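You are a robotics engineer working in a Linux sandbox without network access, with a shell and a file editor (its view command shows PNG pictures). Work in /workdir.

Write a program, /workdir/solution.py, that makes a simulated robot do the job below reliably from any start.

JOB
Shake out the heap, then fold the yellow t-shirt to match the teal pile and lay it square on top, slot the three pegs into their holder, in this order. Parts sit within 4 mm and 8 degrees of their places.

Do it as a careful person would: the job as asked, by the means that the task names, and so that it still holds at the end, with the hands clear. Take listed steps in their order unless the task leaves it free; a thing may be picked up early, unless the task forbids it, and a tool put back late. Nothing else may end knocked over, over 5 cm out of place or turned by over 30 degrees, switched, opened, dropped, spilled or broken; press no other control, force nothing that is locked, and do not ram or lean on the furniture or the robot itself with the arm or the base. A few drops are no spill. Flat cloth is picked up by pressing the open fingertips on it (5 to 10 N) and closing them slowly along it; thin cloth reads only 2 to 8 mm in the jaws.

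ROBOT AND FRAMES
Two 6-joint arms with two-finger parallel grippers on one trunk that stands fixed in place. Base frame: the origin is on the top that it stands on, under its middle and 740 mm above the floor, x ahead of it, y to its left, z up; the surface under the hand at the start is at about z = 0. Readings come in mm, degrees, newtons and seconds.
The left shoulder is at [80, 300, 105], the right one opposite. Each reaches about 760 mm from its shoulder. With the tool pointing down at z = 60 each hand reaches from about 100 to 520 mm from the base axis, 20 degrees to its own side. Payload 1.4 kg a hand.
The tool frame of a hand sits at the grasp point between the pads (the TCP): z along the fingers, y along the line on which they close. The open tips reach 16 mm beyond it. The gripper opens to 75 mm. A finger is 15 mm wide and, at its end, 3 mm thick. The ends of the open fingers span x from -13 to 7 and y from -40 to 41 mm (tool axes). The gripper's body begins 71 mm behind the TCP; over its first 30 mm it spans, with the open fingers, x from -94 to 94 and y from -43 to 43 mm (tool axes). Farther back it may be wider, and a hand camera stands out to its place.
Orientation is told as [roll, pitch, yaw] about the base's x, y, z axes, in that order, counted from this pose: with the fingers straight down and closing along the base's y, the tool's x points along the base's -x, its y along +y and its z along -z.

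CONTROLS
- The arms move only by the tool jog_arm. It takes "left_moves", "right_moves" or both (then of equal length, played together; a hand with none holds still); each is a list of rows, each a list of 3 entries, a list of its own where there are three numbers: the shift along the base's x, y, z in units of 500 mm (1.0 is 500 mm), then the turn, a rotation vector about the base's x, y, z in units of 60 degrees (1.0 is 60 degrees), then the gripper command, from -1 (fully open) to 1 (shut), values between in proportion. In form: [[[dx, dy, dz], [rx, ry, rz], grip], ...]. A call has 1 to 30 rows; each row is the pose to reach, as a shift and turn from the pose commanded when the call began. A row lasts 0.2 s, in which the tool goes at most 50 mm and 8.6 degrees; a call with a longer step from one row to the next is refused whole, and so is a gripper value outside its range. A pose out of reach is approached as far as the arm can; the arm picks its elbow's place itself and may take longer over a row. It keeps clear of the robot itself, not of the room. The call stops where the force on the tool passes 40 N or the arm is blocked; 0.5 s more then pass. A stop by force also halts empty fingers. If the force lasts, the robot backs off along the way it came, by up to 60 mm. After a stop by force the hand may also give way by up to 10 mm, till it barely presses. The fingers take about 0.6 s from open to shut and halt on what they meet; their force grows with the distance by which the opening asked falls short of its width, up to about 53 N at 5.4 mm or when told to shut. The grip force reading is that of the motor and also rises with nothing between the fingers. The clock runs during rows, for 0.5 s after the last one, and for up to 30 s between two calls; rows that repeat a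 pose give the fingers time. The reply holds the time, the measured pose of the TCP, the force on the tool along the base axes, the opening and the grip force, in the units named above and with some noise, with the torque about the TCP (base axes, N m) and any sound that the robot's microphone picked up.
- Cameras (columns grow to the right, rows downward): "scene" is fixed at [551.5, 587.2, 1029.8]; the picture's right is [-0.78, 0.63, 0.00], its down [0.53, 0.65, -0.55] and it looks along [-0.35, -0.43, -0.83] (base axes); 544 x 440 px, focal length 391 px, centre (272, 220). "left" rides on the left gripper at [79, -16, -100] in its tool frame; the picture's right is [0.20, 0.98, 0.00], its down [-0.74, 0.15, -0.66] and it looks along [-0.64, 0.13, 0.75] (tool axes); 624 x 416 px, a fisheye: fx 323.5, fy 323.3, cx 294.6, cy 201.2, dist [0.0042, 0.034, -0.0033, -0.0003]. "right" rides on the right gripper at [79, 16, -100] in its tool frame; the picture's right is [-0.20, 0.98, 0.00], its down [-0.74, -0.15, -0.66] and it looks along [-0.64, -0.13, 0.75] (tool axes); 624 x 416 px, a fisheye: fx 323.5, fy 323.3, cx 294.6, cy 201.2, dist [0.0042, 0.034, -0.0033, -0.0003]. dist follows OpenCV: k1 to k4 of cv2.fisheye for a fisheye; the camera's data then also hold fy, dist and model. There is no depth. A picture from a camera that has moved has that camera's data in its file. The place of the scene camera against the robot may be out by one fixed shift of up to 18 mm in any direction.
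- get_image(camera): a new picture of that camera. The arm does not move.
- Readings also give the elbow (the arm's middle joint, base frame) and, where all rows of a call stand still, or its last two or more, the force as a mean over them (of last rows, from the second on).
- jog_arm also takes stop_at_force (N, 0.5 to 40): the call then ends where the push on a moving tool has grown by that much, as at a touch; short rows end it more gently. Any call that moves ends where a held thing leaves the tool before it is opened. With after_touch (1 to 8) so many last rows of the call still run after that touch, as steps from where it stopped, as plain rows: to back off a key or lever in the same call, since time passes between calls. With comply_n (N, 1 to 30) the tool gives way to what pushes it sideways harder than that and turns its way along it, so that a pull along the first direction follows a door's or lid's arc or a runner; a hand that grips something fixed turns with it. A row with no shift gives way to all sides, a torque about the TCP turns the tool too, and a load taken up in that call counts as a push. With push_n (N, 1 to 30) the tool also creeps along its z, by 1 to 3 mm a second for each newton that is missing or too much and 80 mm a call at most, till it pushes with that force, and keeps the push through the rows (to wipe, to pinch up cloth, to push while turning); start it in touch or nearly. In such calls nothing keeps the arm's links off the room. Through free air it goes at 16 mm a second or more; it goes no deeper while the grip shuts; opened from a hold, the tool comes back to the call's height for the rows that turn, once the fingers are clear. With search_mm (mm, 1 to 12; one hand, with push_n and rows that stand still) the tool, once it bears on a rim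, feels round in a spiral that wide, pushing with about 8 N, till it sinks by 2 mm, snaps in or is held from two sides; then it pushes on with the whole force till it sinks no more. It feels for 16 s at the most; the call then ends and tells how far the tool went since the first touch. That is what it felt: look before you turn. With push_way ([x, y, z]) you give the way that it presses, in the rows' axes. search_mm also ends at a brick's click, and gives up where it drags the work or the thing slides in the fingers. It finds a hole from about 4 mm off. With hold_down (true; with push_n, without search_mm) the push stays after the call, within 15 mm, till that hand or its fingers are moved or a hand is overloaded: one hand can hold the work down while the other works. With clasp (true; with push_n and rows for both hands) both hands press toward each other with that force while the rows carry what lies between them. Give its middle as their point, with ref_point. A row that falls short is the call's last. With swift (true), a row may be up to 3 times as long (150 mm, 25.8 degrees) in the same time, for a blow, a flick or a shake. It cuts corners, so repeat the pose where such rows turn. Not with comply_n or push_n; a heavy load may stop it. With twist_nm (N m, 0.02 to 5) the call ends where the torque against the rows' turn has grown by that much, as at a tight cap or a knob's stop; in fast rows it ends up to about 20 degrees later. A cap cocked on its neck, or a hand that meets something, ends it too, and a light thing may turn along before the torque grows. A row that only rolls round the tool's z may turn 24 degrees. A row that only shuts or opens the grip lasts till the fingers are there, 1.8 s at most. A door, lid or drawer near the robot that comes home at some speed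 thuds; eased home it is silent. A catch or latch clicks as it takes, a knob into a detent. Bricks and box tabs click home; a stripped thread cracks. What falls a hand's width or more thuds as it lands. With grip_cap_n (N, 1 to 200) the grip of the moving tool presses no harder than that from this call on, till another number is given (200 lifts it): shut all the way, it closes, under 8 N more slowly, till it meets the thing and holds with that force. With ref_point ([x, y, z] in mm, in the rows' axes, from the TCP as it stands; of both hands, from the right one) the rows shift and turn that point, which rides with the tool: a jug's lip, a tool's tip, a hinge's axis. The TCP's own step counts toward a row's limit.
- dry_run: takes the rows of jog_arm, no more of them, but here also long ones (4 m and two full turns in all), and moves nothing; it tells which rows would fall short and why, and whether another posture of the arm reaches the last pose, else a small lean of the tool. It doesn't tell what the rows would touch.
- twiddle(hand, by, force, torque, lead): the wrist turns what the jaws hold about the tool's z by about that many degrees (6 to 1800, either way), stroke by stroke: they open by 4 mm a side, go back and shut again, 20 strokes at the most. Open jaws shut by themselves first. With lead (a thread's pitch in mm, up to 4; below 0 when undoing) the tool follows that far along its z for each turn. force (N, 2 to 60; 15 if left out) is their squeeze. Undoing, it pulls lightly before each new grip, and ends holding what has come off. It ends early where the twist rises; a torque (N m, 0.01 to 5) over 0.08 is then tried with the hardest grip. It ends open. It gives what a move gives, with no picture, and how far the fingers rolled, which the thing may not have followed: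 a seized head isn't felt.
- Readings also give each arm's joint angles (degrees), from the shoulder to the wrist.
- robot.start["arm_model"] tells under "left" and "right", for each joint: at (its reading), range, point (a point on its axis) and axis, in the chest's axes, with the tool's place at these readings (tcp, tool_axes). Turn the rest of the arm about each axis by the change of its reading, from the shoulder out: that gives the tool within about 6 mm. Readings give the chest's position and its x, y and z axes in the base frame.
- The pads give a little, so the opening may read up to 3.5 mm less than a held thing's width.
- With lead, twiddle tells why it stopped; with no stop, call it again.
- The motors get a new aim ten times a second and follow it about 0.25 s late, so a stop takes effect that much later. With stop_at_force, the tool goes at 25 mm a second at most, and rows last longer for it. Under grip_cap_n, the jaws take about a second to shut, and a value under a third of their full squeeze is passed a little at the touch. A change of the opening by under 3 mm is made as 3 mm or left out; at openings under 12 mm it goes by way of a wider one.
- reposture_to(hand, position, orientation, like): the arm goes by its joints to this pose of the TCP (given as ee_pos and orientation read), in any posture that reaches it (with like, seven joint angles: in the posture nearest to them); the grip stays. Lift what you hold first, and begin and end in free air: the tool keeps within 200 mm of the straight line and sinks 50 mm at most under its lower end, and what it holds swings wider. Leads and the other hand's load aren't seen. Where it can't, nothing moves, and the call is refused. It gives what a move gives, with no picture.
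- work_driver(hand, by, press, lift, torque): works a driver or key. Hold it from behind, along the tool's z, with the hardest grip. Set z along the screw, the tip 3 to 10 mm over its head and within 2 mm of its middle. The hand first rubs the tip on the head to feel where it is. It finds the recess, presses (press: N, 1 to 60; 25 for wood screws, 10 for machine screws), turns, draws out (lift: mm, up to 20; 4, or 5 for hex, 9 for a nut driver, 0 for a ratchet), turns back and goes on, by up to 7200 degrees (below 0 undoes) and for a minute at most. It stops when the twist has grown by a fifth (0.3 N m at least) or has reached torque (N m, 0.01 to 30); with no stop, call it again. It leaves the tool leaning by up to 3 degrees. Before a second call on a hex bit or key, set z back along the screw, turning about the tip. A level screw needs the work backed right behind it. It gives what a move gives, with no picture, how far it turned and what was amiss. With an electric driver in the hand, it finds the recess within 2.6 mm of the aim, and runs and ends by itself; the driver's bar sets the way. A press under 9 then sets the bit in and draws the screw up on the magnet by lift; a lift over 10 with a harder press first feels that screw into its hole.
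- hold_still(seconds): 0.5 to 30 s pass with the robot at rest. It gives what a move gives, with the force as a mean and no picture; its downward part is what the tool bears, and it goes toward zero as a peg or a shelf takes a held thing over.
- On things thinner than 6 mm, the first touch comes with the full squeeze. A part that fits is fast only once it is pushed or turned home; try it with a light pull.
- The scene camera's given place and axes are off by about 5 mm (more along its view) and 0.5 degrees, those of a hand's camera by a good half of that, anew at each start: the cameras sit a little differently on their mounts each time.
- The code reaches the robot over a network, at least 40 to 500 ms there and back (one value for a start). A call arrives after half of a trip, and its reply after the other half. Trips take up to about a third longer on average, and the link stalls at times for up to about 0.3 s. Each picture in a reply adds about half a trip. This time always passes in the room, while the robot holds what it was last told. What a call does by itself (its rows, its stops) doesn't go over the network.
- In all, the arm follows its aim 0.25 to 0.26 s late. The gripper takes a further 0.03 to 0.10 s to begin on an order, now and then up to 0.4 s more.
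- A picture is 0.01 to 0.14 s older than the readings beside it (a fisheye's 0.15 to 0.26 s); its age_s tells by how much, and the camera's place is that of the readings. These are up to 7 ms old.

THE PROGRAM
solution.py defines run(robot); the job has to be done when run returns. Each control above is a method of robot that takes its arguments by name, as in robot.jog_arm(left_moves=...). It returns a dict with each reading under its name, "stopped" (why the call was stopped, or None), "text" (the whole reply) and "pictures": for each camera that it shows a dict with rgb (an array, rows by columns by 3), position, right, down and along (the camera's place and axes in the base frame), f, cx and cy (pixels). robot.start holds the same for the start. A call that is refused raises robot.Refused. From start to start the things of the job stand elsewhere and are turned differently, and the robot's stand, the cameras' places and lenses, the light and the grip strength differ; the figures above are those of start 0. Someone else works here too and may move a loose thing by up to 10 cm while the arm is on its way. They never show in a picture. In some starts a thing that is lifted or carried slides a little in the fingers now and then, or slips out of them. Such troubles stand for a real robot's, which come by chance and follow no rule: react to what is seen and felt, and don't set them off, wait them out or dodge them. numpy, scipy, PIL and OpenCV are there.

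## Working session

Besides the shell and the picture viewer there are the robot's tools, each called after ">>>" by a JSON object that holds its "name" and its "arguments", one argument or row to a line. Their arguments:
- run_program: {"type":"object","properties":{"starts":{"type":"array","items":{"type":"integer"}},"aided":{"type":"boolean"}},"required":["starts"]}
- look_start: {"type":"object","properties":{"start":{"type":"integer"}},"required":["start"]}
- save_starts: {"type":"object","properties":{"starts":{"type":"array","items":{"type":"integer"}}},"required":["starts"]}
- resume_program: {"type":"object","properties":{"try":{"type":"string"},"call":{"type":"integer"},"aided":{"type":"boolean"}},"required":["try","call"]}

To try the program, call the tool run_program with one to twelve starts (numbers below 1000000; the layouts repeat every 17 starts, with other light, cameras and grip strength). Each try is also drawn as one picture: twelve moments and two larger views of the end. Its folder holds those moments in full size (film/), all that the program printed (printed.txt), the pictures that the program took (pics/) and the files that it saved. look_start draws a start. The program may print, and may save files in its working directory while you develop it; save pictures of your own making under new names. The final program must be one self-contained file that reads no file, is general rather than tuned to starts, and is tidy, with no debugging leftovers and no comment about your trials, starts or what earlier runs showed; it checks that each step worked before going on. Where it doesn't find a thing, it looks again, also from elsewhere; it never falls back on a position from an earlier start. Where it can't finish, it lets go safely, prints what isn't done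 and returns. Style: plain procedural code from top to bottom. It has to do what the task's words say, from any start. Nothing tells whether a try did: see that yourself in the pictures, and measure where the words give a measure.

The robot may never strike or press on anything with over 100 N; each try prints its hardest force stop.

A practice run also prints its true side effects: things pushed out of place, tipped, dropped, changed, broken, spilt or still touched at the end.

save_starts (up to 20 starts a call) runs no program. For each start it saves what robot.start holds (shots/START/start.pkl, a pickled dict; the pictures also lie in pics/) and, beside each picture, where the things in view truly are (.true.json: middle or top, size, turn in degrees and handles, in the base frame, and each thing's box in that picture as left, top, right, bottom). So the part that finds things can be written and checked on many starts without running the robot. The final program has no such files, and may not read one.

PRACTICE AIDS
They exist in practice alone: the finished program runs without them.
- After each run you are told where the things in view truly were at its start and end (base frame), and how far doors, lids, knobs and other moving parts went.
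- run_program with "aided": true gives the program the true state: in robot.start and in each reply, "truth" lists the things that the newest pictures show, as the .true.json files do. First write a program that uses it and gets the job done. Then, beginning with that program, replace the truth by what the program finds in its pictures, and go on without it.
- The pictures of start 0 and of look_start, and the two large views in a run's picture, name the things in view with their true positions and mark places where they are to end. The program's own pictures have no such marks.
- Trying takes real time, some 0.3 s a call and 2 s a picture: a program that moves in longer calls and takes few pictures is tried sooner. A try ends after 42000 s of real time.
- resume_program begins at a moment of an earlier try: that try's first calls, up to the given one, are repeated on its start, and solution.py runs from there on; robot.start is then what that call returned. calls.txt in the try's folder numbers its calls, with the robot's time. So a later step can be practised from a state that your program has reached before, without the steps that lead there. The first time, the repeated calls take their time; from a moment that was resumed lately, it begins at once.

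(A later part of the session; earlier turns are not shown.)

```bash
cd /workdir; cat src/d_shirt.py src/job15.py src/z_dbg.py
```

```text
# ---------------------------------------------------------------- shaking out

MIDDLE = 35  # the shirt is laid out along this y, where both hands reach all of it


def take_heap():
    """Pinch the heap at the two points of its outline that lie farthest apart, dragging it within reach first."""
    for _ in range(3):
        centre = see_shirt().mean(0)
        points = footprint(look_down("left", at(centre, 0)), yellow, centre, 280, 1.5, (1, 6))
        a, b = sorted(farthest_pair(points), key=lambda p: -p[1])
        spots = {"left": tip_spot(a, unit(a - b), 27, camera=-AHEAD), "right": tip_spot(b, unit(b - a), 27, camera=-AHEAD)}
        far = [h for h in HANDS if np.linalg.norm(spots[h]["p"] - BASE[h]) > 585]
        if not far:
            return take(spots, above=160)
        hand, s = OTHER[far[0]], spots[far[0]]
        take({hand: s}, above=160)
        goal = np.array([400, MIDDLE + SIDE[hand] * 25])
        carry([shifted([hand], UP * 25), {hand: (at(goal, 25), pose(hand)[1])}, {hand: (at(goal, 12), pose(hand)[1])}])
        let_go({hand: -s["inward"] * 22})
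    raise Setback("the shirt is out of reach")


def shake_and_lay():
    """Hang the shirt between the hands, pull it taut, shake it and draw it flat onto the table."""
    def hands(x, z):
        return {h: (np.array([x, MIDDLE + SIDE[h] * half, z]), tool(0)) for h in HANDS}

    care = (0.2, 1, 0.2, 0)
    half = max(span() / 2, 160)
    carry([shifted(HANDS, UP * 130), hands(380, 430)], care)
    excess = 0
    while half < 240:
        before, step = span() / 2, min(35 if half < 180 else 25, 249 - half)
        half = before + step
        carry([hands(380, 430)], care)
        excess += max(0, half - span() / 2)
        half = span() / 2
        log('span', span(), 'tension', tension(), 'excess', excess)  #dbg
        if half - before < step * 0.6 or tension() > 7:
            break
    half -= min(excess, 25) + 3
    (p, R), (q, S) = planned([hands(380, 430)], care)[-1].values()
    jerk = np.array([60, 0, -40])
    play({"left": [(p + jerk * k, R, 0) for k in (0, 1, 0, 1, 0)], "right": [(q + jerk * k, S, 0) for k in (0, 1, 0, 1, 0)]},
         swift=True)
    carry([hands(222, 360)], care, rest=1)
    carry([hands(x, z) for x, z in ((247, 330), (318, 251), (434, 134), (520, 45), (548, 16))], care)
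    let_go({h: np.array([6.0, SIDE[h] * 22]) for h in HANDS}, 24)


def body_frame(points):
    """Middle of the hem, direction toward the collar, width and fill of the shirt's lower body."""
    along = AHEAD
    for _ in range(3):
        s = points @ along
        body = points[s < np.percentile(s, 0.5) + 190]
        _, along, length, width = box_of(body, along)
    s, t = body @ along, body @ left_of(along)
    hem = along * np.percentile(s, 2) + left_of(along) * np.mean(np.percentile(t, [2, 98]))
    log('  body', hem.round(), angle(along).round(1), 'width', width.round(), 'fill', (4 * len(body) / length / width).round(2), 'length', np.ptp(points @ along).round(), 'span', np.ptp(points @ left_of(along)).round())  #dbg
    return hem, along, width, 4 * len(body) / (length * width)


def take_hem(points, along, left, camera=None, slants=(0, 0)):
    """Pinch the hem at its corners, the left hand at the one that lies toward `left`."""
    s = points @ along
    end = points[s < s.min() + 80]
    side = left_of(along) * np.sign(left_of(along) @ left)
    take({h: edge_spot(end, -along, SIDE[h] * side, 22 - slant / 2, 25, slant, camera) for h, slant in zip(HANDS, slants)})
    state["scene shift"] = state["scene shift"] + np.mean([g["p"] - g["seen"] for g in state["grip"].values()], 0)
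    log('  scene shift', state['scene shift'].round(1))  #dbg


def lay_by_hem():
    """Hang the shirt by its hem and draw it flat onto the table, hem toward the robot."""
    half, (x0, y0), far = state["half"] + 2, midpoint(), 600
    path = ((x0 + 10, 120, 40), (x0 + 70, 260, 70), (x0 + 170, 390, 85), (far, V['top'], 90))
    carry([pair((min(x, far), np.interp(z, [120, 400], [y0, MIDDLE])), half, z, 0, hang)
           for x, z, hang in path if z > pose("left")[0][2]], rest=2)
    end = V['hemx'] + 21
    path = ((1, V['drop'], 85), (0.8, 300, 75), (0.5, 195, 55), (0.22, 90, 35), (0.06, 32, 15), (0, 10, 0))
    carry([pair((end + (far - end) * share, MIDDLE), half, z, 0, hang, 20) for share, z, hang in path], step=40)
    let_go({h: np.array([-26.0, SIDE[h] * 5]) for h in HANDS})


def turn_over(points, along):
    """Lay the shirt crosswise by its hem and take the hem again with the hands changed."""
    left = left_of(AHEAD)
    take_hem(points, along, left, left, (0, 20))
    half, (x0, y0) = span() / 2, midpoint()
    carry([pair((x, y), half, z, yaw, hang, 15) for x, y, z, yaw, hang in
           ((x0 + 10, y0, 120, 0, 40), (x0 + 60, y0, 260, 0, 70), (380, y0, 410, 10, 90), (380, 130, 410, 35, 90),
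            (360, 220, 340, 60, 85), (325, 200, 230, 80, 65), (310, 110, 90, 90, 35), (310, 45, 12, 90, 0))])
    let_go({h: -26 * left - 5 * SIDE[h] * AHEAD for h in HANDS})
    take_hem(see_shirt(), left, AHEAD, -AHEAD)
    state["half"], (x0, y0) = span() / 2, midpoint()
    carry([pair((x, y), state["half"], z, yaw, hang) for x, y, z, yaw, hang in
           ((x0, y0 + 10, 120, -90, 40), (x0 + 20, y0 + 40, 260, -70, 70), (380, 70, 400, -35, 90), (440, 40, 420, 0, 90))])


# ---------------------------------------------------------------- folding

def sleeve_spot(points, hem, along, hand):
    out = SIDE[hand] * left_of(along)
    s = (points - hem) @ along
    return tip_spot(tip_of(points[(s > 275) & (s < 375)], out), out, V['sdepth'], camera=-AHEAD)


def spread_sleeves(points, hem, along):
    """Pull both sleeves taut."""
    take({h: sleeve_spot(points, hem, along, h) for h in HANDS})
    centre, half = midpoint(), span() / 2
    yaw = angle(pose("left")[0] - pose("right")[0]) - 90
    wide = min(half + V['spull'], 236)
    carry([pair(centre, half + 8, V['slift'], yaw), pair(centre, wide, V['slift'], yaw), pair(centre, wide, 16, yaw)],
          step=30, rest=1)
    log('  spread', 2 * half, 2 * wide, span(), tension())  #dbg
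    go(pair(centre, span() / 2 - 6, 10, yaw))
    let_go({h: SIDE[h] * 24 * left_of(heading(yaw)) for h in HANDS})


def fold_side(points, hem, along, hand, widths):
    """Fold the side and sleeve that lie toward this hand onto the shirt's back, `widths` from its middle
    at the chest and at the hem."""
    out = SIDE[hand] * left_of(along)
    end = points[(points - hem) @ along < 80]
    far = np.linalg.norm(corner_of(end, out, -along) - BASE[OTHER[hand]]) > V['sfar']
    corner = edge_spot(end, out, -along, *((V['sback'], V['hdepth'], 35) if far else (20, 21, 0)), camera=-AHEAD)
    take({hand: sleeve_spot(points, hem, along, hand), OTHER[hand]: corner})
    fold({hand: hem + out * (widths[0] + V['in_top']), OTHER[hand]: hem + out * (widths[1] + V['in_hem'])},
         out, V['rise'], 12, V['trail'], V['brush'])


def edges(points, hem, along, hand):
    """How far the side toward this hand lies from the shirt's middle, at the chest and at the hem."""
    s, t = (points - hem) @ along, SIDE[hand] * (points - hem) @ left_of(along)
    found = np.array([np.percentile(t[abs(s - level) < 35], 99.5) for level in (325, 45)])
    log('  edges', hand, found.round())  #dbg
    return found


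def corner_spots(points, along, back, depth, slant, trust):
    """The side edges of a strip, near its far end."""
    s = points @ along
    return {h: edge_spot(points[s > s.max() - 90], SIDE[h] * left_of(along), along, back, depth, slant, -along, trust)
            for h in HANDS}


def fold_in_half(points, along, length):
    """Lay the shoulders over the hem, so that the shirt becomes this long."""
    line = tip_of(points, along) - along * (length + V['loss'])
    take(corner_spots(points, along, V['cback'], V['cdepth'], V['cslant'], 0.5), thick=12, slope=V['cslope'])
    fold({h: line for h in HANDS}, along, V['crise'], V['cend'], V['clean'], V['cdepth'], V['csweep'])


# ---------------------------------------------------------------- the pile

PILE_TOP = 50
BOARD_RIM = 16  # how far the laundry board stands out from under the pile


def see_pile(centre=(300, -400)):
    """Middle, long axis, length and width of the teal pile in the scene camera."""
    points = footprint(look("scene"), teal, centre, 330, 2, (12, PILE_TOP))
    if len(points) < 5000:
        raise Setback("the teal pile is not in sight")
    box = box_of(points + state["scene shift"])
    log('  pile', box[0].round(), angle(box[1]).round(1), box[2].round(), box[3].round(), 'shift', state['scene shift'].round())  #dbg
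    return box


def push_board(centre, along, width, shift, top=PILE_TOP):
    """Slide the laundry board, with all on it, by pushing its long edge with two fingertips."""
    hand = "right"
    way = unit(shift)
    normal = left_of(along) * np.sign(left_of(along) @ way)
    edge = centre - way * (width / 2 + BOARD_RIM) / (way @ normal)
    edge += along * np.clip(306 - edge[0], 0, V['boff'])
    R = tool(angle(normal) - 180, normal * V['blean'])

    def station(p, z):
        return {hand: (at(p, z), plan({hand: (at(p, z), R)}, (0.2, 1, 0.2, 12), -10)[0][hand])}

    fly(station(edge - normal * 50, top + 10), top + 60, V['bopen'])
    picture = look(hand)
    near = np.concatenate([footprint(picture, colour, edge, 110, 1, (14, 45)) for colour in (teal, yellow)])
    near = near[(abs((near - edge) @ along) < 50) & (abs((near - edge) @ normal) < 70)]
    log('  board edge', len(near) and np.percentile((near - edge) @ normal, 1) - BOARD_RIM)  #dbg
    start, end = edge - normal * 30, edge + shift - normal * 3
    go(station(start, 40), station(start, 3), step=25)
    track = [station(p, pose(hand)[0][2]) for p in np.linspace(start, end, 7)]
    if V['pics']: look(hand)  #dbg
    go(*track, step=V['bstep'], wait=4, rest=1, push_n=V['bpush'], push_way=[0, 0, -1])
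    look(hand)  #dbg
    go(station(end - normal * 14, 12), station(end - normal * 40, top + 40))


def stack(points, along, pile):
    """Lift the folded shirt by its fold and draw it onto the pile."""
    centre, axis, length, width = pile
    middle, along, own_length, own_width = box_of(points, along)
    log('  packet', middle.round(), angle(along).round(1), own_length.round(), own_width.round())  #dbg
    views = {h: (at(centre + axis * (length / 2 - 25) + SIDE[h] * left_of(axis) * width / 2, PILE_TOP + HOVER), tool(angle(axis), -SIDE[h] * left_of(axis) * 10)) for h in HANDS}  #dbg
    axes = plan(views)[0]  #dbg
    fly({h: (views[h][0], axes[h]) for h in HANDS}, 130, 75)  #dbg
    for h in HANDS: look(h)  #dbg
    take(corner_spots(points, along, V['pback'], V['pdepth'], V['pslant'], 0.3), thick=22, slope=V['pslope'], least=2.4)
    grips = state["grip"]
    seen = {h: g["seen"] + g["inward"] * g["depth"] - middle for h, g in grips.items()}
    ahead = np.mean([p @ along for p in seen.values()])
    aside = np.mean([p @ left_of(along) for p in seen.values()])
    error = np.mean([g["p"] - g["seen"] for g in grips.values()], 0)
    end = centre + error + axis * (ahead + V['pout']) + left_of(axis) * aside
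    line = angle(seen["left"] - seen["right"]) - 90
    yaw, half, start = line + angle(axis) - angle(along), span() / 2 + V['ptaut'], midpoint()
    hang, roll, lean = ahead + own_length / 2, V['proll'], V['plean']
    top = PILE_TOP + hang + V['pclear']
    log('  stack end', end.round(), 'yaw', round(yaw), 'hang', round(hang), 'error', error.round())  #dbg
    carry([pair(start - along * s, half, z, line, -a * roll, lean) for s, z, a in
           ((3, 50, 15), (15, hang * 0.6, 55), (20, hang + 10, 85), (20, top + 10, 90))] +
          [pair(end - axis * s, half, z, yaw, -90 * roll, lean) for s, z in ((hang * 0.4, top + 10), (hang + V['pdrag'], top))],
          V['pcare'], step=34, rest=3)
    for h in (*HANDS, 'scene'): look(h)  #dbg
    path = ((0.82, 0.9, 80), (0.52, 0.63, 55), (0.22, 0.32, 30), (0.05, 0.14, 10), (0, V['pend'] / hang, 0))
    carry([pair(end - axis * s * hang, half, PILE_TOP + z * hang, yaw, -a * roll, lean) for s, z, a in path],
          V['pcare'], floor=PILE_TOP - 20, step=V['pstep'])
    V['once'] = 1  #dbg
    let_go({h: -V['pbrush'] * turn(UP, yaw - line)[:2, :2] @ g["inward"] for h, g in grips.items()}, V['pgap'])


def survey(hand, p, z=0, height=360):
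    look_down(hand, at(p, z), height)
def job():
    park(); see_pile()
    take_heap(); shake_and_lay()
    points = see_shirt(); hem, along, _, _ = body_frame(points)
    survey('left', hem + along * 170, height=280)
    if V['A']: turn_over(points, along)
    else:
        take_hem(points, along, left_of(AHEAD)); state['half'] = span() / 2
    lay_by_hem()
    points = see_shirt(); hem, along, _, _ = body_frame(points)
    survey('left', hem + along * 340, height=280)
    if V['spull']:
        spread_sleeves(points, hem, along)
        points = see_shirt(); hem, along, _, _ = body_frame(points)
    widths = np.array([94.5, 94.5])
    for hand in V['order']:
        fold_side(points, hem, along, hand, widths)
        points = see_shirt(12)
        widths = 94.5 - 0.6 * np.clip(edges(points, hem, along, hand) - 94.5, -20, 20)
    edges(points, hem, along, V['order'][0])
    survey('right', hem + along * 250, height=330); park()
    fold_in_half(points, along, V["clen"])
    points = see_shirt(22)
    survey('left', points.mean(0), 15, 280); park((300, -400), 200)
    home = centre, axis, length, width = see_pile()
    goal = np.array([min(centre[0] + 12, 294), points[:, 1].min() - V['room']])
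    push_board(centre, axis, width, goal - centre)
    points = see_shirt(22); pile = see_pile(goal)
    stack(points, along, pile)
    survey('left', pile[0], 60, 280); survey('right', pile[0], 60, 280); see_shirt()
    push_board(pile[0], pile[1], pile[3], home[0] + [6, 0] - pile[0], 90)
    survey('right', home[0], 60, 280); park((300, -450), 200); look('scene')
def run(robot):
    begin(robot); V.update(VAR[which(robot)]); log(V)
    try: job()
    except Setback as e: log('STOPPED', e); print('STOPPED', e); look('scene')
    finally: dump()
DEF = dict(trace=1, pics=0, A=0, push=7, taut=3, top=430, drop=370, hemx=165, order=('left', 'right'), spull=40, slift=30, sdepth=22,
    sfar=450, sback=6, hdepth=25, in_top=4, in_hem=8, rise=.75, trail=25, brush=22,
    cslant=30, cback=18, cdepth=28, cslope=15, crise=.7, cend=16, loss=17, clen=222, clean=15, csweep=160, room=158,
    boff=14, blean=18, bopen=64, bpush=5, bstep=18,
    pslant=0, pback=26, pdepth=27, pslope=18, ptaut=5, pout=0, proll=.45, plean=15, pclear=8, pdrag=-30, pcare=(.6, .3, .3, 0), pend=20, pstep=28, pbrush=30, pgap=16)
VAR = {i: dict(DEF, A=int(i % 17 in (0,2,3,5,6,7,9,10,11,14))) for i in range(40)}
import time, pickle, inspect
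V = {}
def log(*a):
    with open('log.txt', 'a') as f: print(*a, file=f)
def where():
    names = [f.function for f in inspect.stack(0)[2:]]
    names = names[:names.index('run')] if 'run' in names else names
    names = [n for n in names if n not in ('g', 'play', 'follow', 'look', 'job', '<dictcomp>', '<listcomp>')]
    return '.'.join(names[::-1][:3]) or 'job'
def note(rows):
    r = state['readings']; state['n'] += 1
    extra = [l for l in r['text'].split('\n') if not l.startswith(('time_s', 'left_', 'right_', 'chest', 'stop')) and 'allow a turn' not in l]
    log('#%d' % state['n'], where(), 't', r['time_s'], 'wall %.0f' % (time.time() - state['t0']), r['stopped'] or '', extra or '')
    for h in rows:
        log('   ', h, pose(h)[0].round(1), 'err', (pose(h)[0] - rows[h][-1][0]).round(), r[h + '_orientation'], 'F', r[h + '_wrist_force'], 'w', r[h + '_grip_width'])
def keep(c, r):
    state['n'] += 1; tag = where(); p = r['pictures'][c]
    state['log'].append((tag, c, dict({k: v for k, v in state['readings'].items() if k not in ('pictures', 'text')}, n=state['n'], truth=r.get('truth')), p))
    cv2.imwrite('v%03d_%s_%s.jpg' % (state['n'], tag, c), np.asarray(p['rgb'])[:, :, ::-1], [1, 90])
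    if 'truth' in r and V.get('pegs'):
        log('  TRUTH #%d' % state['n'], *[(t['name'][:5], t['centre'], t['yaw'], t['tilt']) for t in r['truth'] if 'red' in t['name'] or 'holder' in t['name'] or 'laundry' in t['name'] and c == 'scene'])
    if 'truth' in r and c == 'scene':
        state['truth'] = r['truth']
        for t in r['truth']:
            if 'yellow' in t['name']: log('  TRUTH #%d' % state['n'], {k: np.round(v, 2).tolist() for k, v in t.items() if k not in ('name', 'box')})
            elif 'teal' in t['name'] and t['centre'][2] > 30: log('  TRUTH pile', t['centre'], t['yaw'])
def dump():
    L = [(t, c, r, dict(p, rgb=cv2.imencode('.png', np.asarray(p['rgb']))[1])) for t, c, r, p in state['log']]
    pickle.dump(L, open('log.pkl', 'wb'))
def begin(robot):
    state.update(robot=robot, readings=robot.start, opening={h: 75 for h in HANDS}, grip={}, t0=time.time(), n=0, log=[], truth=robot.start.get('truth'))
    state['scene shift'] = np.zeros(2); state['start pose'] = {h: pose(h) for h in HANDS}
def truth(name): return [t for t in state['truth'] if name in t['name']]
def which(robot):
    k = robot.start['pictures']['scene']['position']
    return min(IDS, key=lambda i: np.linalg.norm(np.subtract(IDS[i], k)))
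def trace(st, wishes, cost):
    if not V.get('trace'): return
    q = {h: joints(h, *st[h]) for h in st}
    log('    plan', where(), '%.2f' % cost, *['%s p%s q%s x%s z%s s%.0f ex%.0f' % (h[0], st[h][0].round().astype(int), q[h].round().astype(int), st[h][1][:, 0].round(1), st[h][1][:, 2].round(1), strain(h, q[h][None], balls(OTHER[h], q[OTHER[h]]) if len(q) > 1 else None, 0)[0], np.degrees(np.arccos(np.clip(st[h][1][:, 0] @ wishes[h][1][:, 0], -1, 1))) if wishes else 0) for h in st])
def show(P): return '%s %s' % (P[0].round(1), Rot.from_matrix(P[1]).as_euler('xyz', degrees=True).round(1))
```

```bash
cd /workdir; cat src/e_pegs.py src/job16.py src/fake.py; cat dev/sh2.py dev/mont.py dev/st.sh dev/pl.sh
```

```text
# ---------------------------------------------------------------- pegs and holder

SLOTS = (30.0, 0.0, -30.0)  # places of the slots across the holder
SLOT_FLOOR, RAIL_TOP = 8, 16
TABLE_END = 575  # beyond this x the cameras see the room


def greenness(view):
    r, g, b = view[..., 0], view[..., 1], view[..., 2]
    return (g - r - np.maximum(0, b - g + 8)) / (g + 30)


def redness(view):
    r, g, b = view[..., 0], view[..., 1], view[..., 2]
    return (r - g - 2.5 * np.maximum(0, g - b)) / (r + 30) - 0.12


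def green(view, step):
    return greenness(view) > 0.03


def red(view, step):
    return (redness(view) > 0.08) & (view[..., 0] > 70)


def holder_shape(hit):
    """How far inside the holder's green parts each line of sight passes; `hit` gives its x and y at a height."""
    levels = [hit(z) for z in (SLOT_FLOOR, RAIL_TOP)]
    outline = np.max([np.minimum(47 - abs(x), 50 - abs(y)) for x, y in levels], 0)
    slots = [np.min([np.minimum(41 - abs(x), 7.8 - abs(y - slot)) for x, y in levels], 0) for slot in SLOTS]
    return np.minimum(outline, -np.max(slots, 0))


def peg_shape(hit):
    levels = [(hit(z), length) for z, length in ((0.5, 10), (3, 28), (8.5, 38), (14, 28), (16.5, 10))]
    return np.max([np.minimum(np.minimum(38 + x, length - x), 6 - abs(y)) for (x, y), length in levels], 0)


def fit(picture, colour, shape, guess, half, doubt):
    """Pose of a thing, near a guess, at which its shape covers the pixels of its colour best, and the misfit.

    `doubt` tells how far the guess may be off: shifts and turns along the thing's own axes.
    """
    p, R = guess
    local = grid((0, 0), half, 1)
    points = p + np.dstack([local, np.full(local.shape[:2], 10)]) @ R.T
    view = sample(picture, points)
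    level = colour(view)
    dim = view.max(-1) < 0.42 * np.percentile(view.max(-1), 70)
    glare = (view.min(-1) > 215) | ((view.min(-1) > 150) & (redness(view) > -0.1))
    hidden = (dim & (level < 0.1)) | glare | (red(view, 1) & (colour is greenness))
    clear = ~morph(hidden, cv2.MORPH_DILATE, 3)
    target = np.clip(0.4 + 5 * level, 0, 1)
    eye, doubt = np.array(picture["position"], float), np.array(doubt, float)

    def moved(change):
        return p + R @ (change * doubt)[:3], R @ cv2.Rodrigues(np.radians((change * doubt)[3:]))[0]

    def misfit(change, blur, used):
        q, S = moved(change)
        origin, sight = (eye - q) @ S, (points[used] - eye) @ S
        inside = shape(lambda z: (origin[:2] + sight[:, :2] * (z - origin[2]) / sight[:, 2:]).T)
        wrong = 0.5 + 0.5 * np.tanh(inside / blur) - target[used]
        return np.concatenate([np.tanh(1.5 * wrong) * blur / 1.5, change * 2.5])

    change = np.zeros(6)
    for blur, skip in ((5, 3), (2, 2), (0.8, 1)):
        used = clear & (np.indices(clear.shape) % skip == 0).all(0)
        found = least_squares(misfit, change, args=(blur, used), max_nfev=12)
        change = found.x
    state['fit'] = view, target, clear, np.arctanh(misfit(change, 0.8, np.ones(clear.shape, bool))[:-6].reshape(clear.shape) * 1.5 / .8) / 1.5 + target  #dbg
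    return moved(change), (abs(found.fun) > 0.38).sum() / max(1, target[used].sum())


def combined(a, b):
    """Pose b, given in the frame of pose a."""
    return a[0] + a[1] @ b[0], a[1] @ b[1]


def inverse(a):
    return -a[1].T @ a[0], a[1].T


def flat(points):
    """A level pose that lies along these points, with its x away from the robot."""
    _, axis, length, width = box_of(points)
    axis = axis if length > width else left_of(axis)
    return at(box_of(points)[0], 0), turn(UP, angle(axis * np.sign(axis[0])))


def holder_in(picture, guess=None):
    """The holder's pose in a hand's picture, or None."""
    guesses = [guess] if guess else []
    for points in patches(picture, green, np.array(picture["position"]) + [80, 0, 0], 300, 2, (12,)):
        centre, axis, length, width = box_of(points)
        if 60 < min(length, width) and max(length, width) < 135:
            guesses += [(at(centre, 0), turn(UP, angle(axis) + extra)) for extra in (0, 90)]
    for guess in guesses:
        holder, misfit = fit(picture, greenness, holder_shape, guess, 64, (10, 10, 10, 3, 3, 6))
        log('  holder', show(holder), 'misfit', round(misfit, 3))  #dbg
        if misfit < 0.15:
            return holder
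    return None


def pegs_in(picture, centre, half, holder):
    """The rough poses of the pegs that are not in the holder."""
    found = []
    for points in patches(picture, red, centre, half, 1, (20,)):
        p, R = flat(points)
        length, width = np.ptp((points - p[:2]) @ R[:2, :2], axis=0)
        log('  red', p.round(), round(angle(R[:, 0])), round(length), round(width))  #dbg
        if 25 < length < 105 and width < 36 and p[0] < TABLE_END:
            found.append((p + R[:, 0] * (38 - length / 2 + 2) + UP * 8, R))
    return found


def seat(holder, slot):
    return combined(holder, (np.array([0, slot, SLOT_FLOOR]), np.eye(3)))


def seated(picture, holder, slot):
    """Whether a peg is seen lying in this slot."""
    place = seat(holder, slot)
    top = place[0] + np.dstack([grid((-18, 0), (14, 3), 1), np.full((29, 7), 17)]) @ place[1].T
    if red(sample(picture, top), 1).mean() < 0.7:
        return False
    peg, misfit = fit(picture, redness, peg_shape, place, (50, 15), (5, 5, 0.3, 0.2, 0.3, 5))
    off = combined(inverse(place), peg)
    log('  seated', slot, show(off), 'misfit', round(misfit, 3))  #dbg
    return misfit < 0.2 and abs(off[0][0]) < 4.5 and abs(off[0][1]) < 2.5 and abs(angle(off[1][:, 0])) < 3.5


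def survey_pegs(centre):
    """The holder, its empty slots and the loose pegs, seen from above."""
    for shift in ((0, 0), (0, -120), (0, 140), (0, 300)):
        picture = look_down("right", at(centre + shift, 0), 270)
        holder = holder_in(picture)
        if holder:
            empty = [slot for slot in SLOTS if not seated(picture, holder, slot)]
            full = [seat(holder, slot)[0] for slot in SLOTS if slot not in empty]
            loose = [peg for peg in pegs_in(picture, centre + shift, 260, holder)
                     if all(np.linalg.norm((peg[0] - p)[:2]) > 12 for p in full)]
            if loose or not empty:
                return holder, empty, sorted(loose, key=lambda peg: np.linalg.norm(peg[0] - holder[0]))
    raise Setback("the holder or a peg is not in sight")


def settle(hand, goal, within):
    """Go to a pose, and again while the soft joints leave the hand off it."""
    for _ in range(4):
        go({hand: goal}, step=30)
        if np.linalg.norm(pose(hand)[0] - goal[0]) < within:
            break


def pick_peg(peg, holder):
    """Take a peg by the upper half of its middle; gives its pose in the hand."""
    hand = "right"
    for _ in range(4):
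        places = np.array([at(peg[0], 8), at(peg[0], 48)])
        R = plan({hand: (places, tool(angle(peg[1][:, 0])))}, (0.2, 1, 0.2, 12))[0][hand]
        fly({hand: (at(peg[0], 50) - 8 * peg[1][:, 0], R)}, 70, 40)
        picture, before = look(hand), peg
        near = pegs_in(picture, peg[0], 130, holder)
        if not near:
            raise Setback("the peg is not where it was seen")
        rough = min(near, key=lambda other: np.linalg.norm(other[0] - peg[0]))
        peg, misfit = fit(picture, redness, peg_shape, rough, (55, 22), (8, 5, 1, 0.3, 0.5, 8))
        log('  peg', show(peg), 'misfit', round(misfit, 3), 'was', show(before))  #dbg
        if np.linalg.norm((peg[0] - before[0])[:2]) < 20:
            break
    R = turn(UP, angle(peg[1][:, 0]) - angle(before[1][:, 0])) @ R
    go({hand: (at(peg[0], 34), R)}, {hand: (at(peg[0], 12), R)}, step=24)
    go(shifted([hand], 0), rest=3, push_n=V['tpush'], push_way=[0, 0, -1])
    ground = pose(hand)[0][2]
    settle(hand, (at(peg[0], ground + V['delta']), R), 1.8)
    look(hand)  #dbg
    go(shifted([hand], 0), opening=0, rest=3)
    p, R = pose(hand)
    lying = at(p, ground), axes_from(np.cross(R[:, 1], UP), -R[:, 2])
    log('  ground', round(ground, 1), 'delta', round(p[2] - ground, 1))  #dbg
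    return combined(inverse(pose(hand)), lying)


def insert_peg(grasp, holder, slot):
    """Line the held peg up with a slot, by what the hand's camera shows of both, and push it home."""
    hand = "right"

    def hand_at(height):
        p, R = combined(seat(holder, slot), inverse(grasp))
        return p + UP * height, R

    high = hand_at(V['carry'])
    go({hand: (at(pose(hand)[0], high[0][2]), pose(hand)[1])}, {hand: high}, step=30)
    for attempt in range(3):
        for k in range(V['looks']):
            picture = look(hand)
            if reading(hand, "grip_width") < 8:
                raise Setback("the peg slipped from the fingers")
            holder = holder_in(picture, holder)
            if not holder:
                raise Setback("the holder is not where it was seen")
            peg, misfit = fit(picture, redness, peg_shape, combined(pose(hand), grasp), (55, 18), (6, 4, 0.2, 0.1, 0.3, 0.2))
            grasp = combined(inverse(pose(hand)), peg)
            off = combined(inverse(seat(holder, slot)), peg)
            log('  align', show(off), 'misfit', round(misfit, 3), 'grasp', grasp[0].round(1))  #dbg
            if k and abs(off[0][0]) < 1.5 and abs(off[0][1]) < 0.7 and abs(angle(off[1][:, 0])) < 0.7 and off[0][2] < 14:
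                break
            go({hand: hand_at(V['hover'])}, step=20)
        z = pose(hand)[0][2]
        if V['search']: go(shifted([hand], 0), rest=3, push_n=V['ipush'], push_way=[0, 0, -1], search_mm=V['search'])
        else: go(shifted([hand], 0), rest=7, push_n=V['ipush'], push_way=[0, 0, -1])
        picture = look(hand)
        holder = holder_in(picture, holder) or holder
        peg, misfit = fit(picture, redness, peg_shape, combined(pose(hand), grasp), (55, 18), (6, 4, 0.2, 0.1, 0.3, 0.2))
        off = combined(inverse(seat(holder, slot)), peg)
        log('  PUSHED sank', round(z - pose(hand)[0][2], 1), show(off))  #dbg
        if off[0][2] < 5:
            break
        go({hand: hand_at(V['hover'] + 1)}, step=20)
    go(shifted([hand], 0), opening=24, rest=2)
    go(shifted([hand], UP * 45), step=20)


def slot_pegs(centre):
    """Put the loose pegs into the empty slots until all three are seen filled."""
    for _ in range(5):
        holder, empty, loose = survey_pegs(centre)
        if not empty:
            return
        centre = (holder[0] + loose[0][0])[:2] / 2
        slot = max(empty, key=lambda s: np.linalg.norm(seat(holder, s)[0] - loose[0][0]))
        try:
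            insert_peg(pick_peg(loose[0], holder), holder, slot)
        except Setback as setback:
            log('SETBACK', setback)  #dbg
            go(shifted(["right"], UP * 40), opening=30)
    raise Setback("not all pegs are in the holder")
def job():
    park((300, -400), 200)
    home = centre, axis, length, width = see_pile()
    goal = np.array([min(centre[0] + 12, 294), -59 - 158])
    push_board(centre, axis, width, goal - centre)
    park(); pile = see_pile(goal)
    push_board(pile[0], pile[1], pile[3], home[0] + [6, 0] - pile[0], 90)
    park((300, -450), 200); see_pile()
    slot_pegs(home[0] + [220, 20])
def run(robot):
    begin(robot); V.update(VAR[which(robot)]); log(V)
    try: job()
    except Setback as e: log('STOPPED', e); print('STOPPED', e); look('scene')
    finally: dump()
DEF = dict(pegs=1, pics=1, boff=14, blean=18, bopen=64, bpush=5, bstep=18, tpush=2, delta=7, carry=20, looks=4, hover=11, search=4, ipush=6)
VAR = {i: dict(DEF, **v) for i, v in {
 0: dict(), 1: dict(search=0), 2: dict(blean=12, search=0, ipush=3), 3: dict(blean=25), 4: dict(bopen=40, search=0), 5: dict(bpush=8, ipush=10),
 6: dict(bpush=3, search=0), 7: dict(bopen=20, delta=9), 8: dict(bstep=30, search=0, delta=9), 9: dict(blean=25, bpush=8, search=2), 12: dict(blean=5, search=0), 13: dict(blean=25, bopen=40, bstep=30)}.items()}
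import pickle, json, numpy as np, sys, os, cv2, time
from scipy.spatial.transform import Rotation as Rot
sys.path.insert(0,'/workdir/dev'); import cam
class Refused(Exception): pass
def sym(pts,x0,y0): return np.array([(x0+s,y0+t) for t,s in pts]+[(x0+s,y0-t) for t,s in pts[::-1]],float)
FLAT=[(160,0),(160,262),(205,258),(242,338),(135,395),(55,428),(0,410)]
def rect(c,yaw,l,w):
    u=np.array([np.cos(np.radians(yaw)),np.sin(np.radians(yaw))]); v=np.array([-u[1],u[0]])
    return np.array([np.array(c[:2])+u*a*l/2+v*b*w/2 for a,b in((1,1),(1,-1),(-1,-1),(-1,1))])
class Fake:
    Refused=Refused
    def __init__(s,i,ns):
        s.ns=ns; s.start=pickle.load(open(f'/workdir/shots/{i}/start.pkl','rb'))
        s.T=s.start['truth']=json.load(open(f'/workdir/shots/{i}/pics/000_scene.true.json'))['things']
        s.r=dict(s.start); s.r['text']=''; s.bad=[]; s.stage='heap'; s.drag=np.zeros(2); s.hook(); s.shut=False; s.gap=[]
        t=[t for t in s.T if 'teal' in t['name']][0]; s.pile=np.array(t['centre'][:2]); s.yaw=t['yaw']-90
        s.mount={}
        for h in('left','right'):
            p,R=s.pose(h); c=s.start['pictures'][h]; s.mount[h]={k:R.T@(np.array(c[k])-(p if k=='position' else 0)) for k in('position','right','down','along')}
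        s.rays={}
    def pose(s,h): return np.array(s.r[h+'_ee_pos']),Rot.from_euler('xyz',s.r[h+'_orientation'],degrees=True).as_matrix()@np.diag([-1.,1,-1])
    def shirt(s):
        V=s.ns['V']; y=s.ns['MIDDLE']; k=s.stage
        if k=='heap': return np.array([t for t in s.T if 'yellow' in t['name']][0]['corners'])[:,:2]+s.drag,0,2
        if k=='s1': return sym([(158,0),(158,250),(200,240),(245,315)],240,y),0,2
        if k=='cross': return sym(FLAT,0,0)@np.array([[0,1],[-1,0]])+[310,24],0,2
        hx=V.get('hemx',160); P=sym(FLAT,hx,y)
        if k=='flat': return P,0,2
        sg=1 if V.get('order',['left'])[0]=='left' else -1; P[:,1]=y+sg*np.minimum(sg*(P[:,1]-y),94)
        if k=='f1': return P,0,3
        P[:,1]=np.clip(P[:,1],y-94,y+94)
        if k=='f2': return P,0,3
        if k=='half': return rect((hx+55,y),0,226,188),0,5
        return rect(s.pile,s.yaw,226,188),52,0
    def hook(s):
        import inspect
        def wrap(name,after):
            f=s.ns[name]
            def g(*a,**k):
                r=f(*a,**k); after([x.function for x in inspect.stack(0)]); return r
            s.ns[name]=g
        def lg(names):
            if 'take' in names: return
            if 'take_heap' in names: s.drag=s.drag+s.ns['pose'](list(s.ns['state']['grip'])[-1])[0][:2]-list(s.ns['state']['grip'].values())[-1]['p']
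            for n,k in dict(shake_and_lay='s1',turn_over='cross',lay_by_hem='flat',fold_side='f2' if s.stage=='f1' else 'f1',fold_in_half='half',stack='on').items():
                if n in names: s.stage=k
        wrap('let_go',lg)
    def jog_arm(s,swift=False,**kw):
        r=dict(s.r); n=0; TIP=s.ns['TIP']; tr={}
        for h in('left','right'):
            v=kw.get(h+'_moves'); p0,R0=s.pose(h); tr[h]=[(p0+R0@TIP,R0)]*30
            if not v: continue
            assert 1<=len(v)<=30 and n in(0,len(v)); n=len(v); pl,Rl=p0,R0
            for j,(d,w,g) in enumerate(v):
                p=p0+np.array(d)*500; R=Rot.from_rotvec(np.array(w)*60,degrees=True).as_matrix()@R0
                k=3 if swift else 1
                assert np.linalg.norm(p-pl)<=50*k and np.degrees(Rot.from_matrix(R@Rl.T).magnitude())<=8.6*k,(h,p,pl,np.degrees(Rot.from_matrix(R@Rl.T).magnitude()))
                q=s.ns['joints'](h,p+R@TIP,R)
                if (q<[-148,-88,35,-88,-88,-118]).any() or (q>[173,118,175,88,88,118]).any() or min(q[2]-127,q[2]+.35*q[3]-150)>0: s.bad.append((r['time_s'],h,p.round().tolist(),q.round().tolist()))
                if h=='right' and kw.get('push_n') and g<0 and (s.stage in('half','on')) and 'push_board' in [x.function for x in __import__('inspect').stack(0)]:
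                    d=(p[:2]-s.pile)[1]
                    if abs(d)<114: s.pile=s.pile+[0,d-np.sign(d)*114]
                pl,Rl=p,R; tr[h][j]=(p+R@TIP,R)
            r[h+'_ee_pos']=p.round(2).tolist(); r[h+'_orientation']=Rot.from_matrix(R@np.diag([-1.,1,-1])).as_euler('xyz',degrees=True).round(2).tolist()
            r[h+'_grip_width']=max(3.9,(1-g)*37.5)
        B=[s.ns['balls'](h,np.array([s.ns['joints'](h,*a) for a in tr[h][:n]])) for h in('left','right')]; RAD=s.ns['RADII']
        g=s.ns['gap'](*B).min(); pole=min((np.linalg.norm(b[...,:2],axis=-1)-RAD).min() for b in B); low=min((b[:,:-1,2]-RAD[:-1]).min() for b in B)
        if g<28 or pole<48 or low<2: s.gap.append((r['time_s'],round(g),round(pole),round(low)))
        shut=min(r['left_grip_width'],r['right_grip_width'])<4
        s.shut=shut
        r['time_s']=round(r['time_s']+n*.2+.7,1); s.r=r
        return r
    def get_image(s,camera):
        c={k:(np.array(v) if isinstance(v,list) else v) for k,v in s.start['pictures'][camera].items()}
        if camera!='scene':
            p,R=s.pose(camera)
            for k,v in s.mount[camera].items(): c[k]=R@v+(p if k=='position' else 0)
        im=np.zeros_like(c['rgb']); im[:]=(150,105,70); P,z,lay=s.shirt()
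        def draw(P,z,col):
            Q=np.concatenate([np.linspace(a,b,30) for a,b in zip(P,np.roll(P,-1,0))])
            cv2.fillPoly(im,[np.clip(cam.project(c,np.c_[Q,np.full(len(Q),z)]),-2e3,2e3).astype(np.int32)],col)
        if z==0:
            for k in(0,6,12,18,24)[:lay]: draw(P,k,(235,190,60))
        for k in(8,20,30,40,50): draw(rect(s.pile,s.yaw,229,189),k,(70,160,165))
        if z: draw(P,z+10,(235,190,60))
        c['rgb']=im; s.r=dict(s.r,time_s=round(s.r['time_s']+.4,1))
        return {'pictures':{camera:c},'truth':s.T}
    def hold_still(s,seconds): return s.r
if __name__=='__main__':
    import warnings; warnings.simplefilter('ignore')
    os.makedirs('/tmp/fk',exist_ok=True); os.chdir('/tmp/fk'); os.system('rm -f *.jpg')
    for i in sys.argv[1:]:
        ns={}; exec(compile(open('/workdir/solution.py').read(),'/workdir/solution.py','exec'),ns); t=time.time()
        open('log.txt','w'); f=Fake(int(i),ns); ns['run'](f); print('END',i,f.r['time_s'],'cpu %.0f'%(time.time()-t),'bad',list({b[0]:b for b in f.bad}.values())[:12],'gap',f.gap,flush=True); os.system('grep -E "UNREACH|NO |STOP" log.txt|head -3')
# sh2.py out pattern-of-tags runs...   top views (scene + survey) per run, one row per run
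import sys,pickle,cv2,numpy as np,re,os
ns={}; exec(open('/workdir/src/a_arm.py').read()+open('/workdir/src/b_see.py').read(),ns)
def load(d):
    return [(t,c,r,dict(p,rgb=cv2.imdecode(p['rgb'],1))) for t,c,r,p in pickle.load(open(d+'/log.pkl','rb'))]
def tv(p,c=(350,20),half=(250,280),step=2.2,z=5):
    v=ns['top_view'](p,ns['grid'](np.array(c,float),half,step),z)[::-1,::-1]
    return np.ascontiguousarray(np.clip(v,0,255).astype(np.uint8)[:,:,::-1])
def label(im,s): cv2.putText(im,s,(2,11),0,.38,(0,0,0),3); cv2.putText(im,s,(2,11),0,.38,(255,255,255),1); return im
def tile(rows):
    w=max(sum(i.shape[1] for i in r) for r in rows if r)
    out=[]
    for r in rows:
        if not r: continue
        h=max(i.shape[0] for i in r); x=np.hstack([np.pad(i,((0,h-i.shape[0]),(0,0),(0,0))) for i in r]); out.append(np.pad(x,((0,0),(0,w-x.shape[1]),(0,0))))
    return np.vstack(out)
if __name__=='__main__':
    out,pat=sys.argv[1:3]; step=float(os.environ.get('STEP',2.2)); a,b=map(int,os.environ.get('SL','0,99').split(',')); per=int(os.environ.get('PER',1))
    c=eval(os.environ.get('C','350,20')); half=eval(os.environ.get('H','250,280')); z=float(os.environ.get('Z',5))
    rows=[]
    for d in sys.argv[3:]:
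        rows.append([label(tv(p,c,half,step,z),'%s #%d %s'%(d.split('start')[-1],r['n'],t[:14])) for t,cm,r,p in [e for e in load(d) if re.search(pat,e[0]+'_'+e[1])][a:b]])
    rows=[sum(rows[i:i+per],[]) for i in range(0,len(rows),per)]
    cv2.imwrite(out,tile(rows),[1,88])
import sys,glob,os
from PIL import Image,ImageDraw
# usage: mont.py out cols scale file-or-glob...
out,cols,sc=sys.argv[1],int(sys.argv[2]),float(sys.argv[3])
F=[f for g in sys.argv[4:] for f in sorted(glob.glob(g))]
I=[Image.open(f).convert('RGB') for f in F]
w=int(max(i.width for i in I)*sc); h=int(max(i.height for i in I)*sc)
im=Image.new('RGB',(w*cols,h*((len(I)+cols-1)//cols)))
for k,(f,i) in enumerate(zip(F,I)):
    i=i.resize((int(i.width*sc),int(i.height*sc)),Image.LANCZOS)
    d=ImageDraw.Draw(i); t='/'.join(f.replace('/pics','').split('/')[-2:])[:-4]; d.rectangle((0,0,6*len(t)+4,11),fill=0); d.text((2,0),t,fill=(255,255,255))
    im.paste(i,((k%cols)*w,(k//cols)*h))
im.save(out); print(len(F),im.size)
# st.sh run stage : log lines of a stage
awk -v pat="$2" '/^#/{on=($2 ~ pat)} on||prev{print} {prev=0}' $1/log.txt | grep -v "plan " | sed -e 's/np.float64//g; s/wall [0-9]*//' | cut -c1-${3:-170}
awk '/slot_pegs/{on=1} on' $1/log.txt | grep -v -E "fly \[|^  red|TRUTH pile|TRUTH #.*centre" | sed -e 's/wall [0-9]*//; s/slot_pegs.//; s/np.float64//g; s/red p//g; s/\.0,/,/g; s/\.0\]/]/g' | tr -d "'" | tr -s ' ' | cut -c1-${2:-190}
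```

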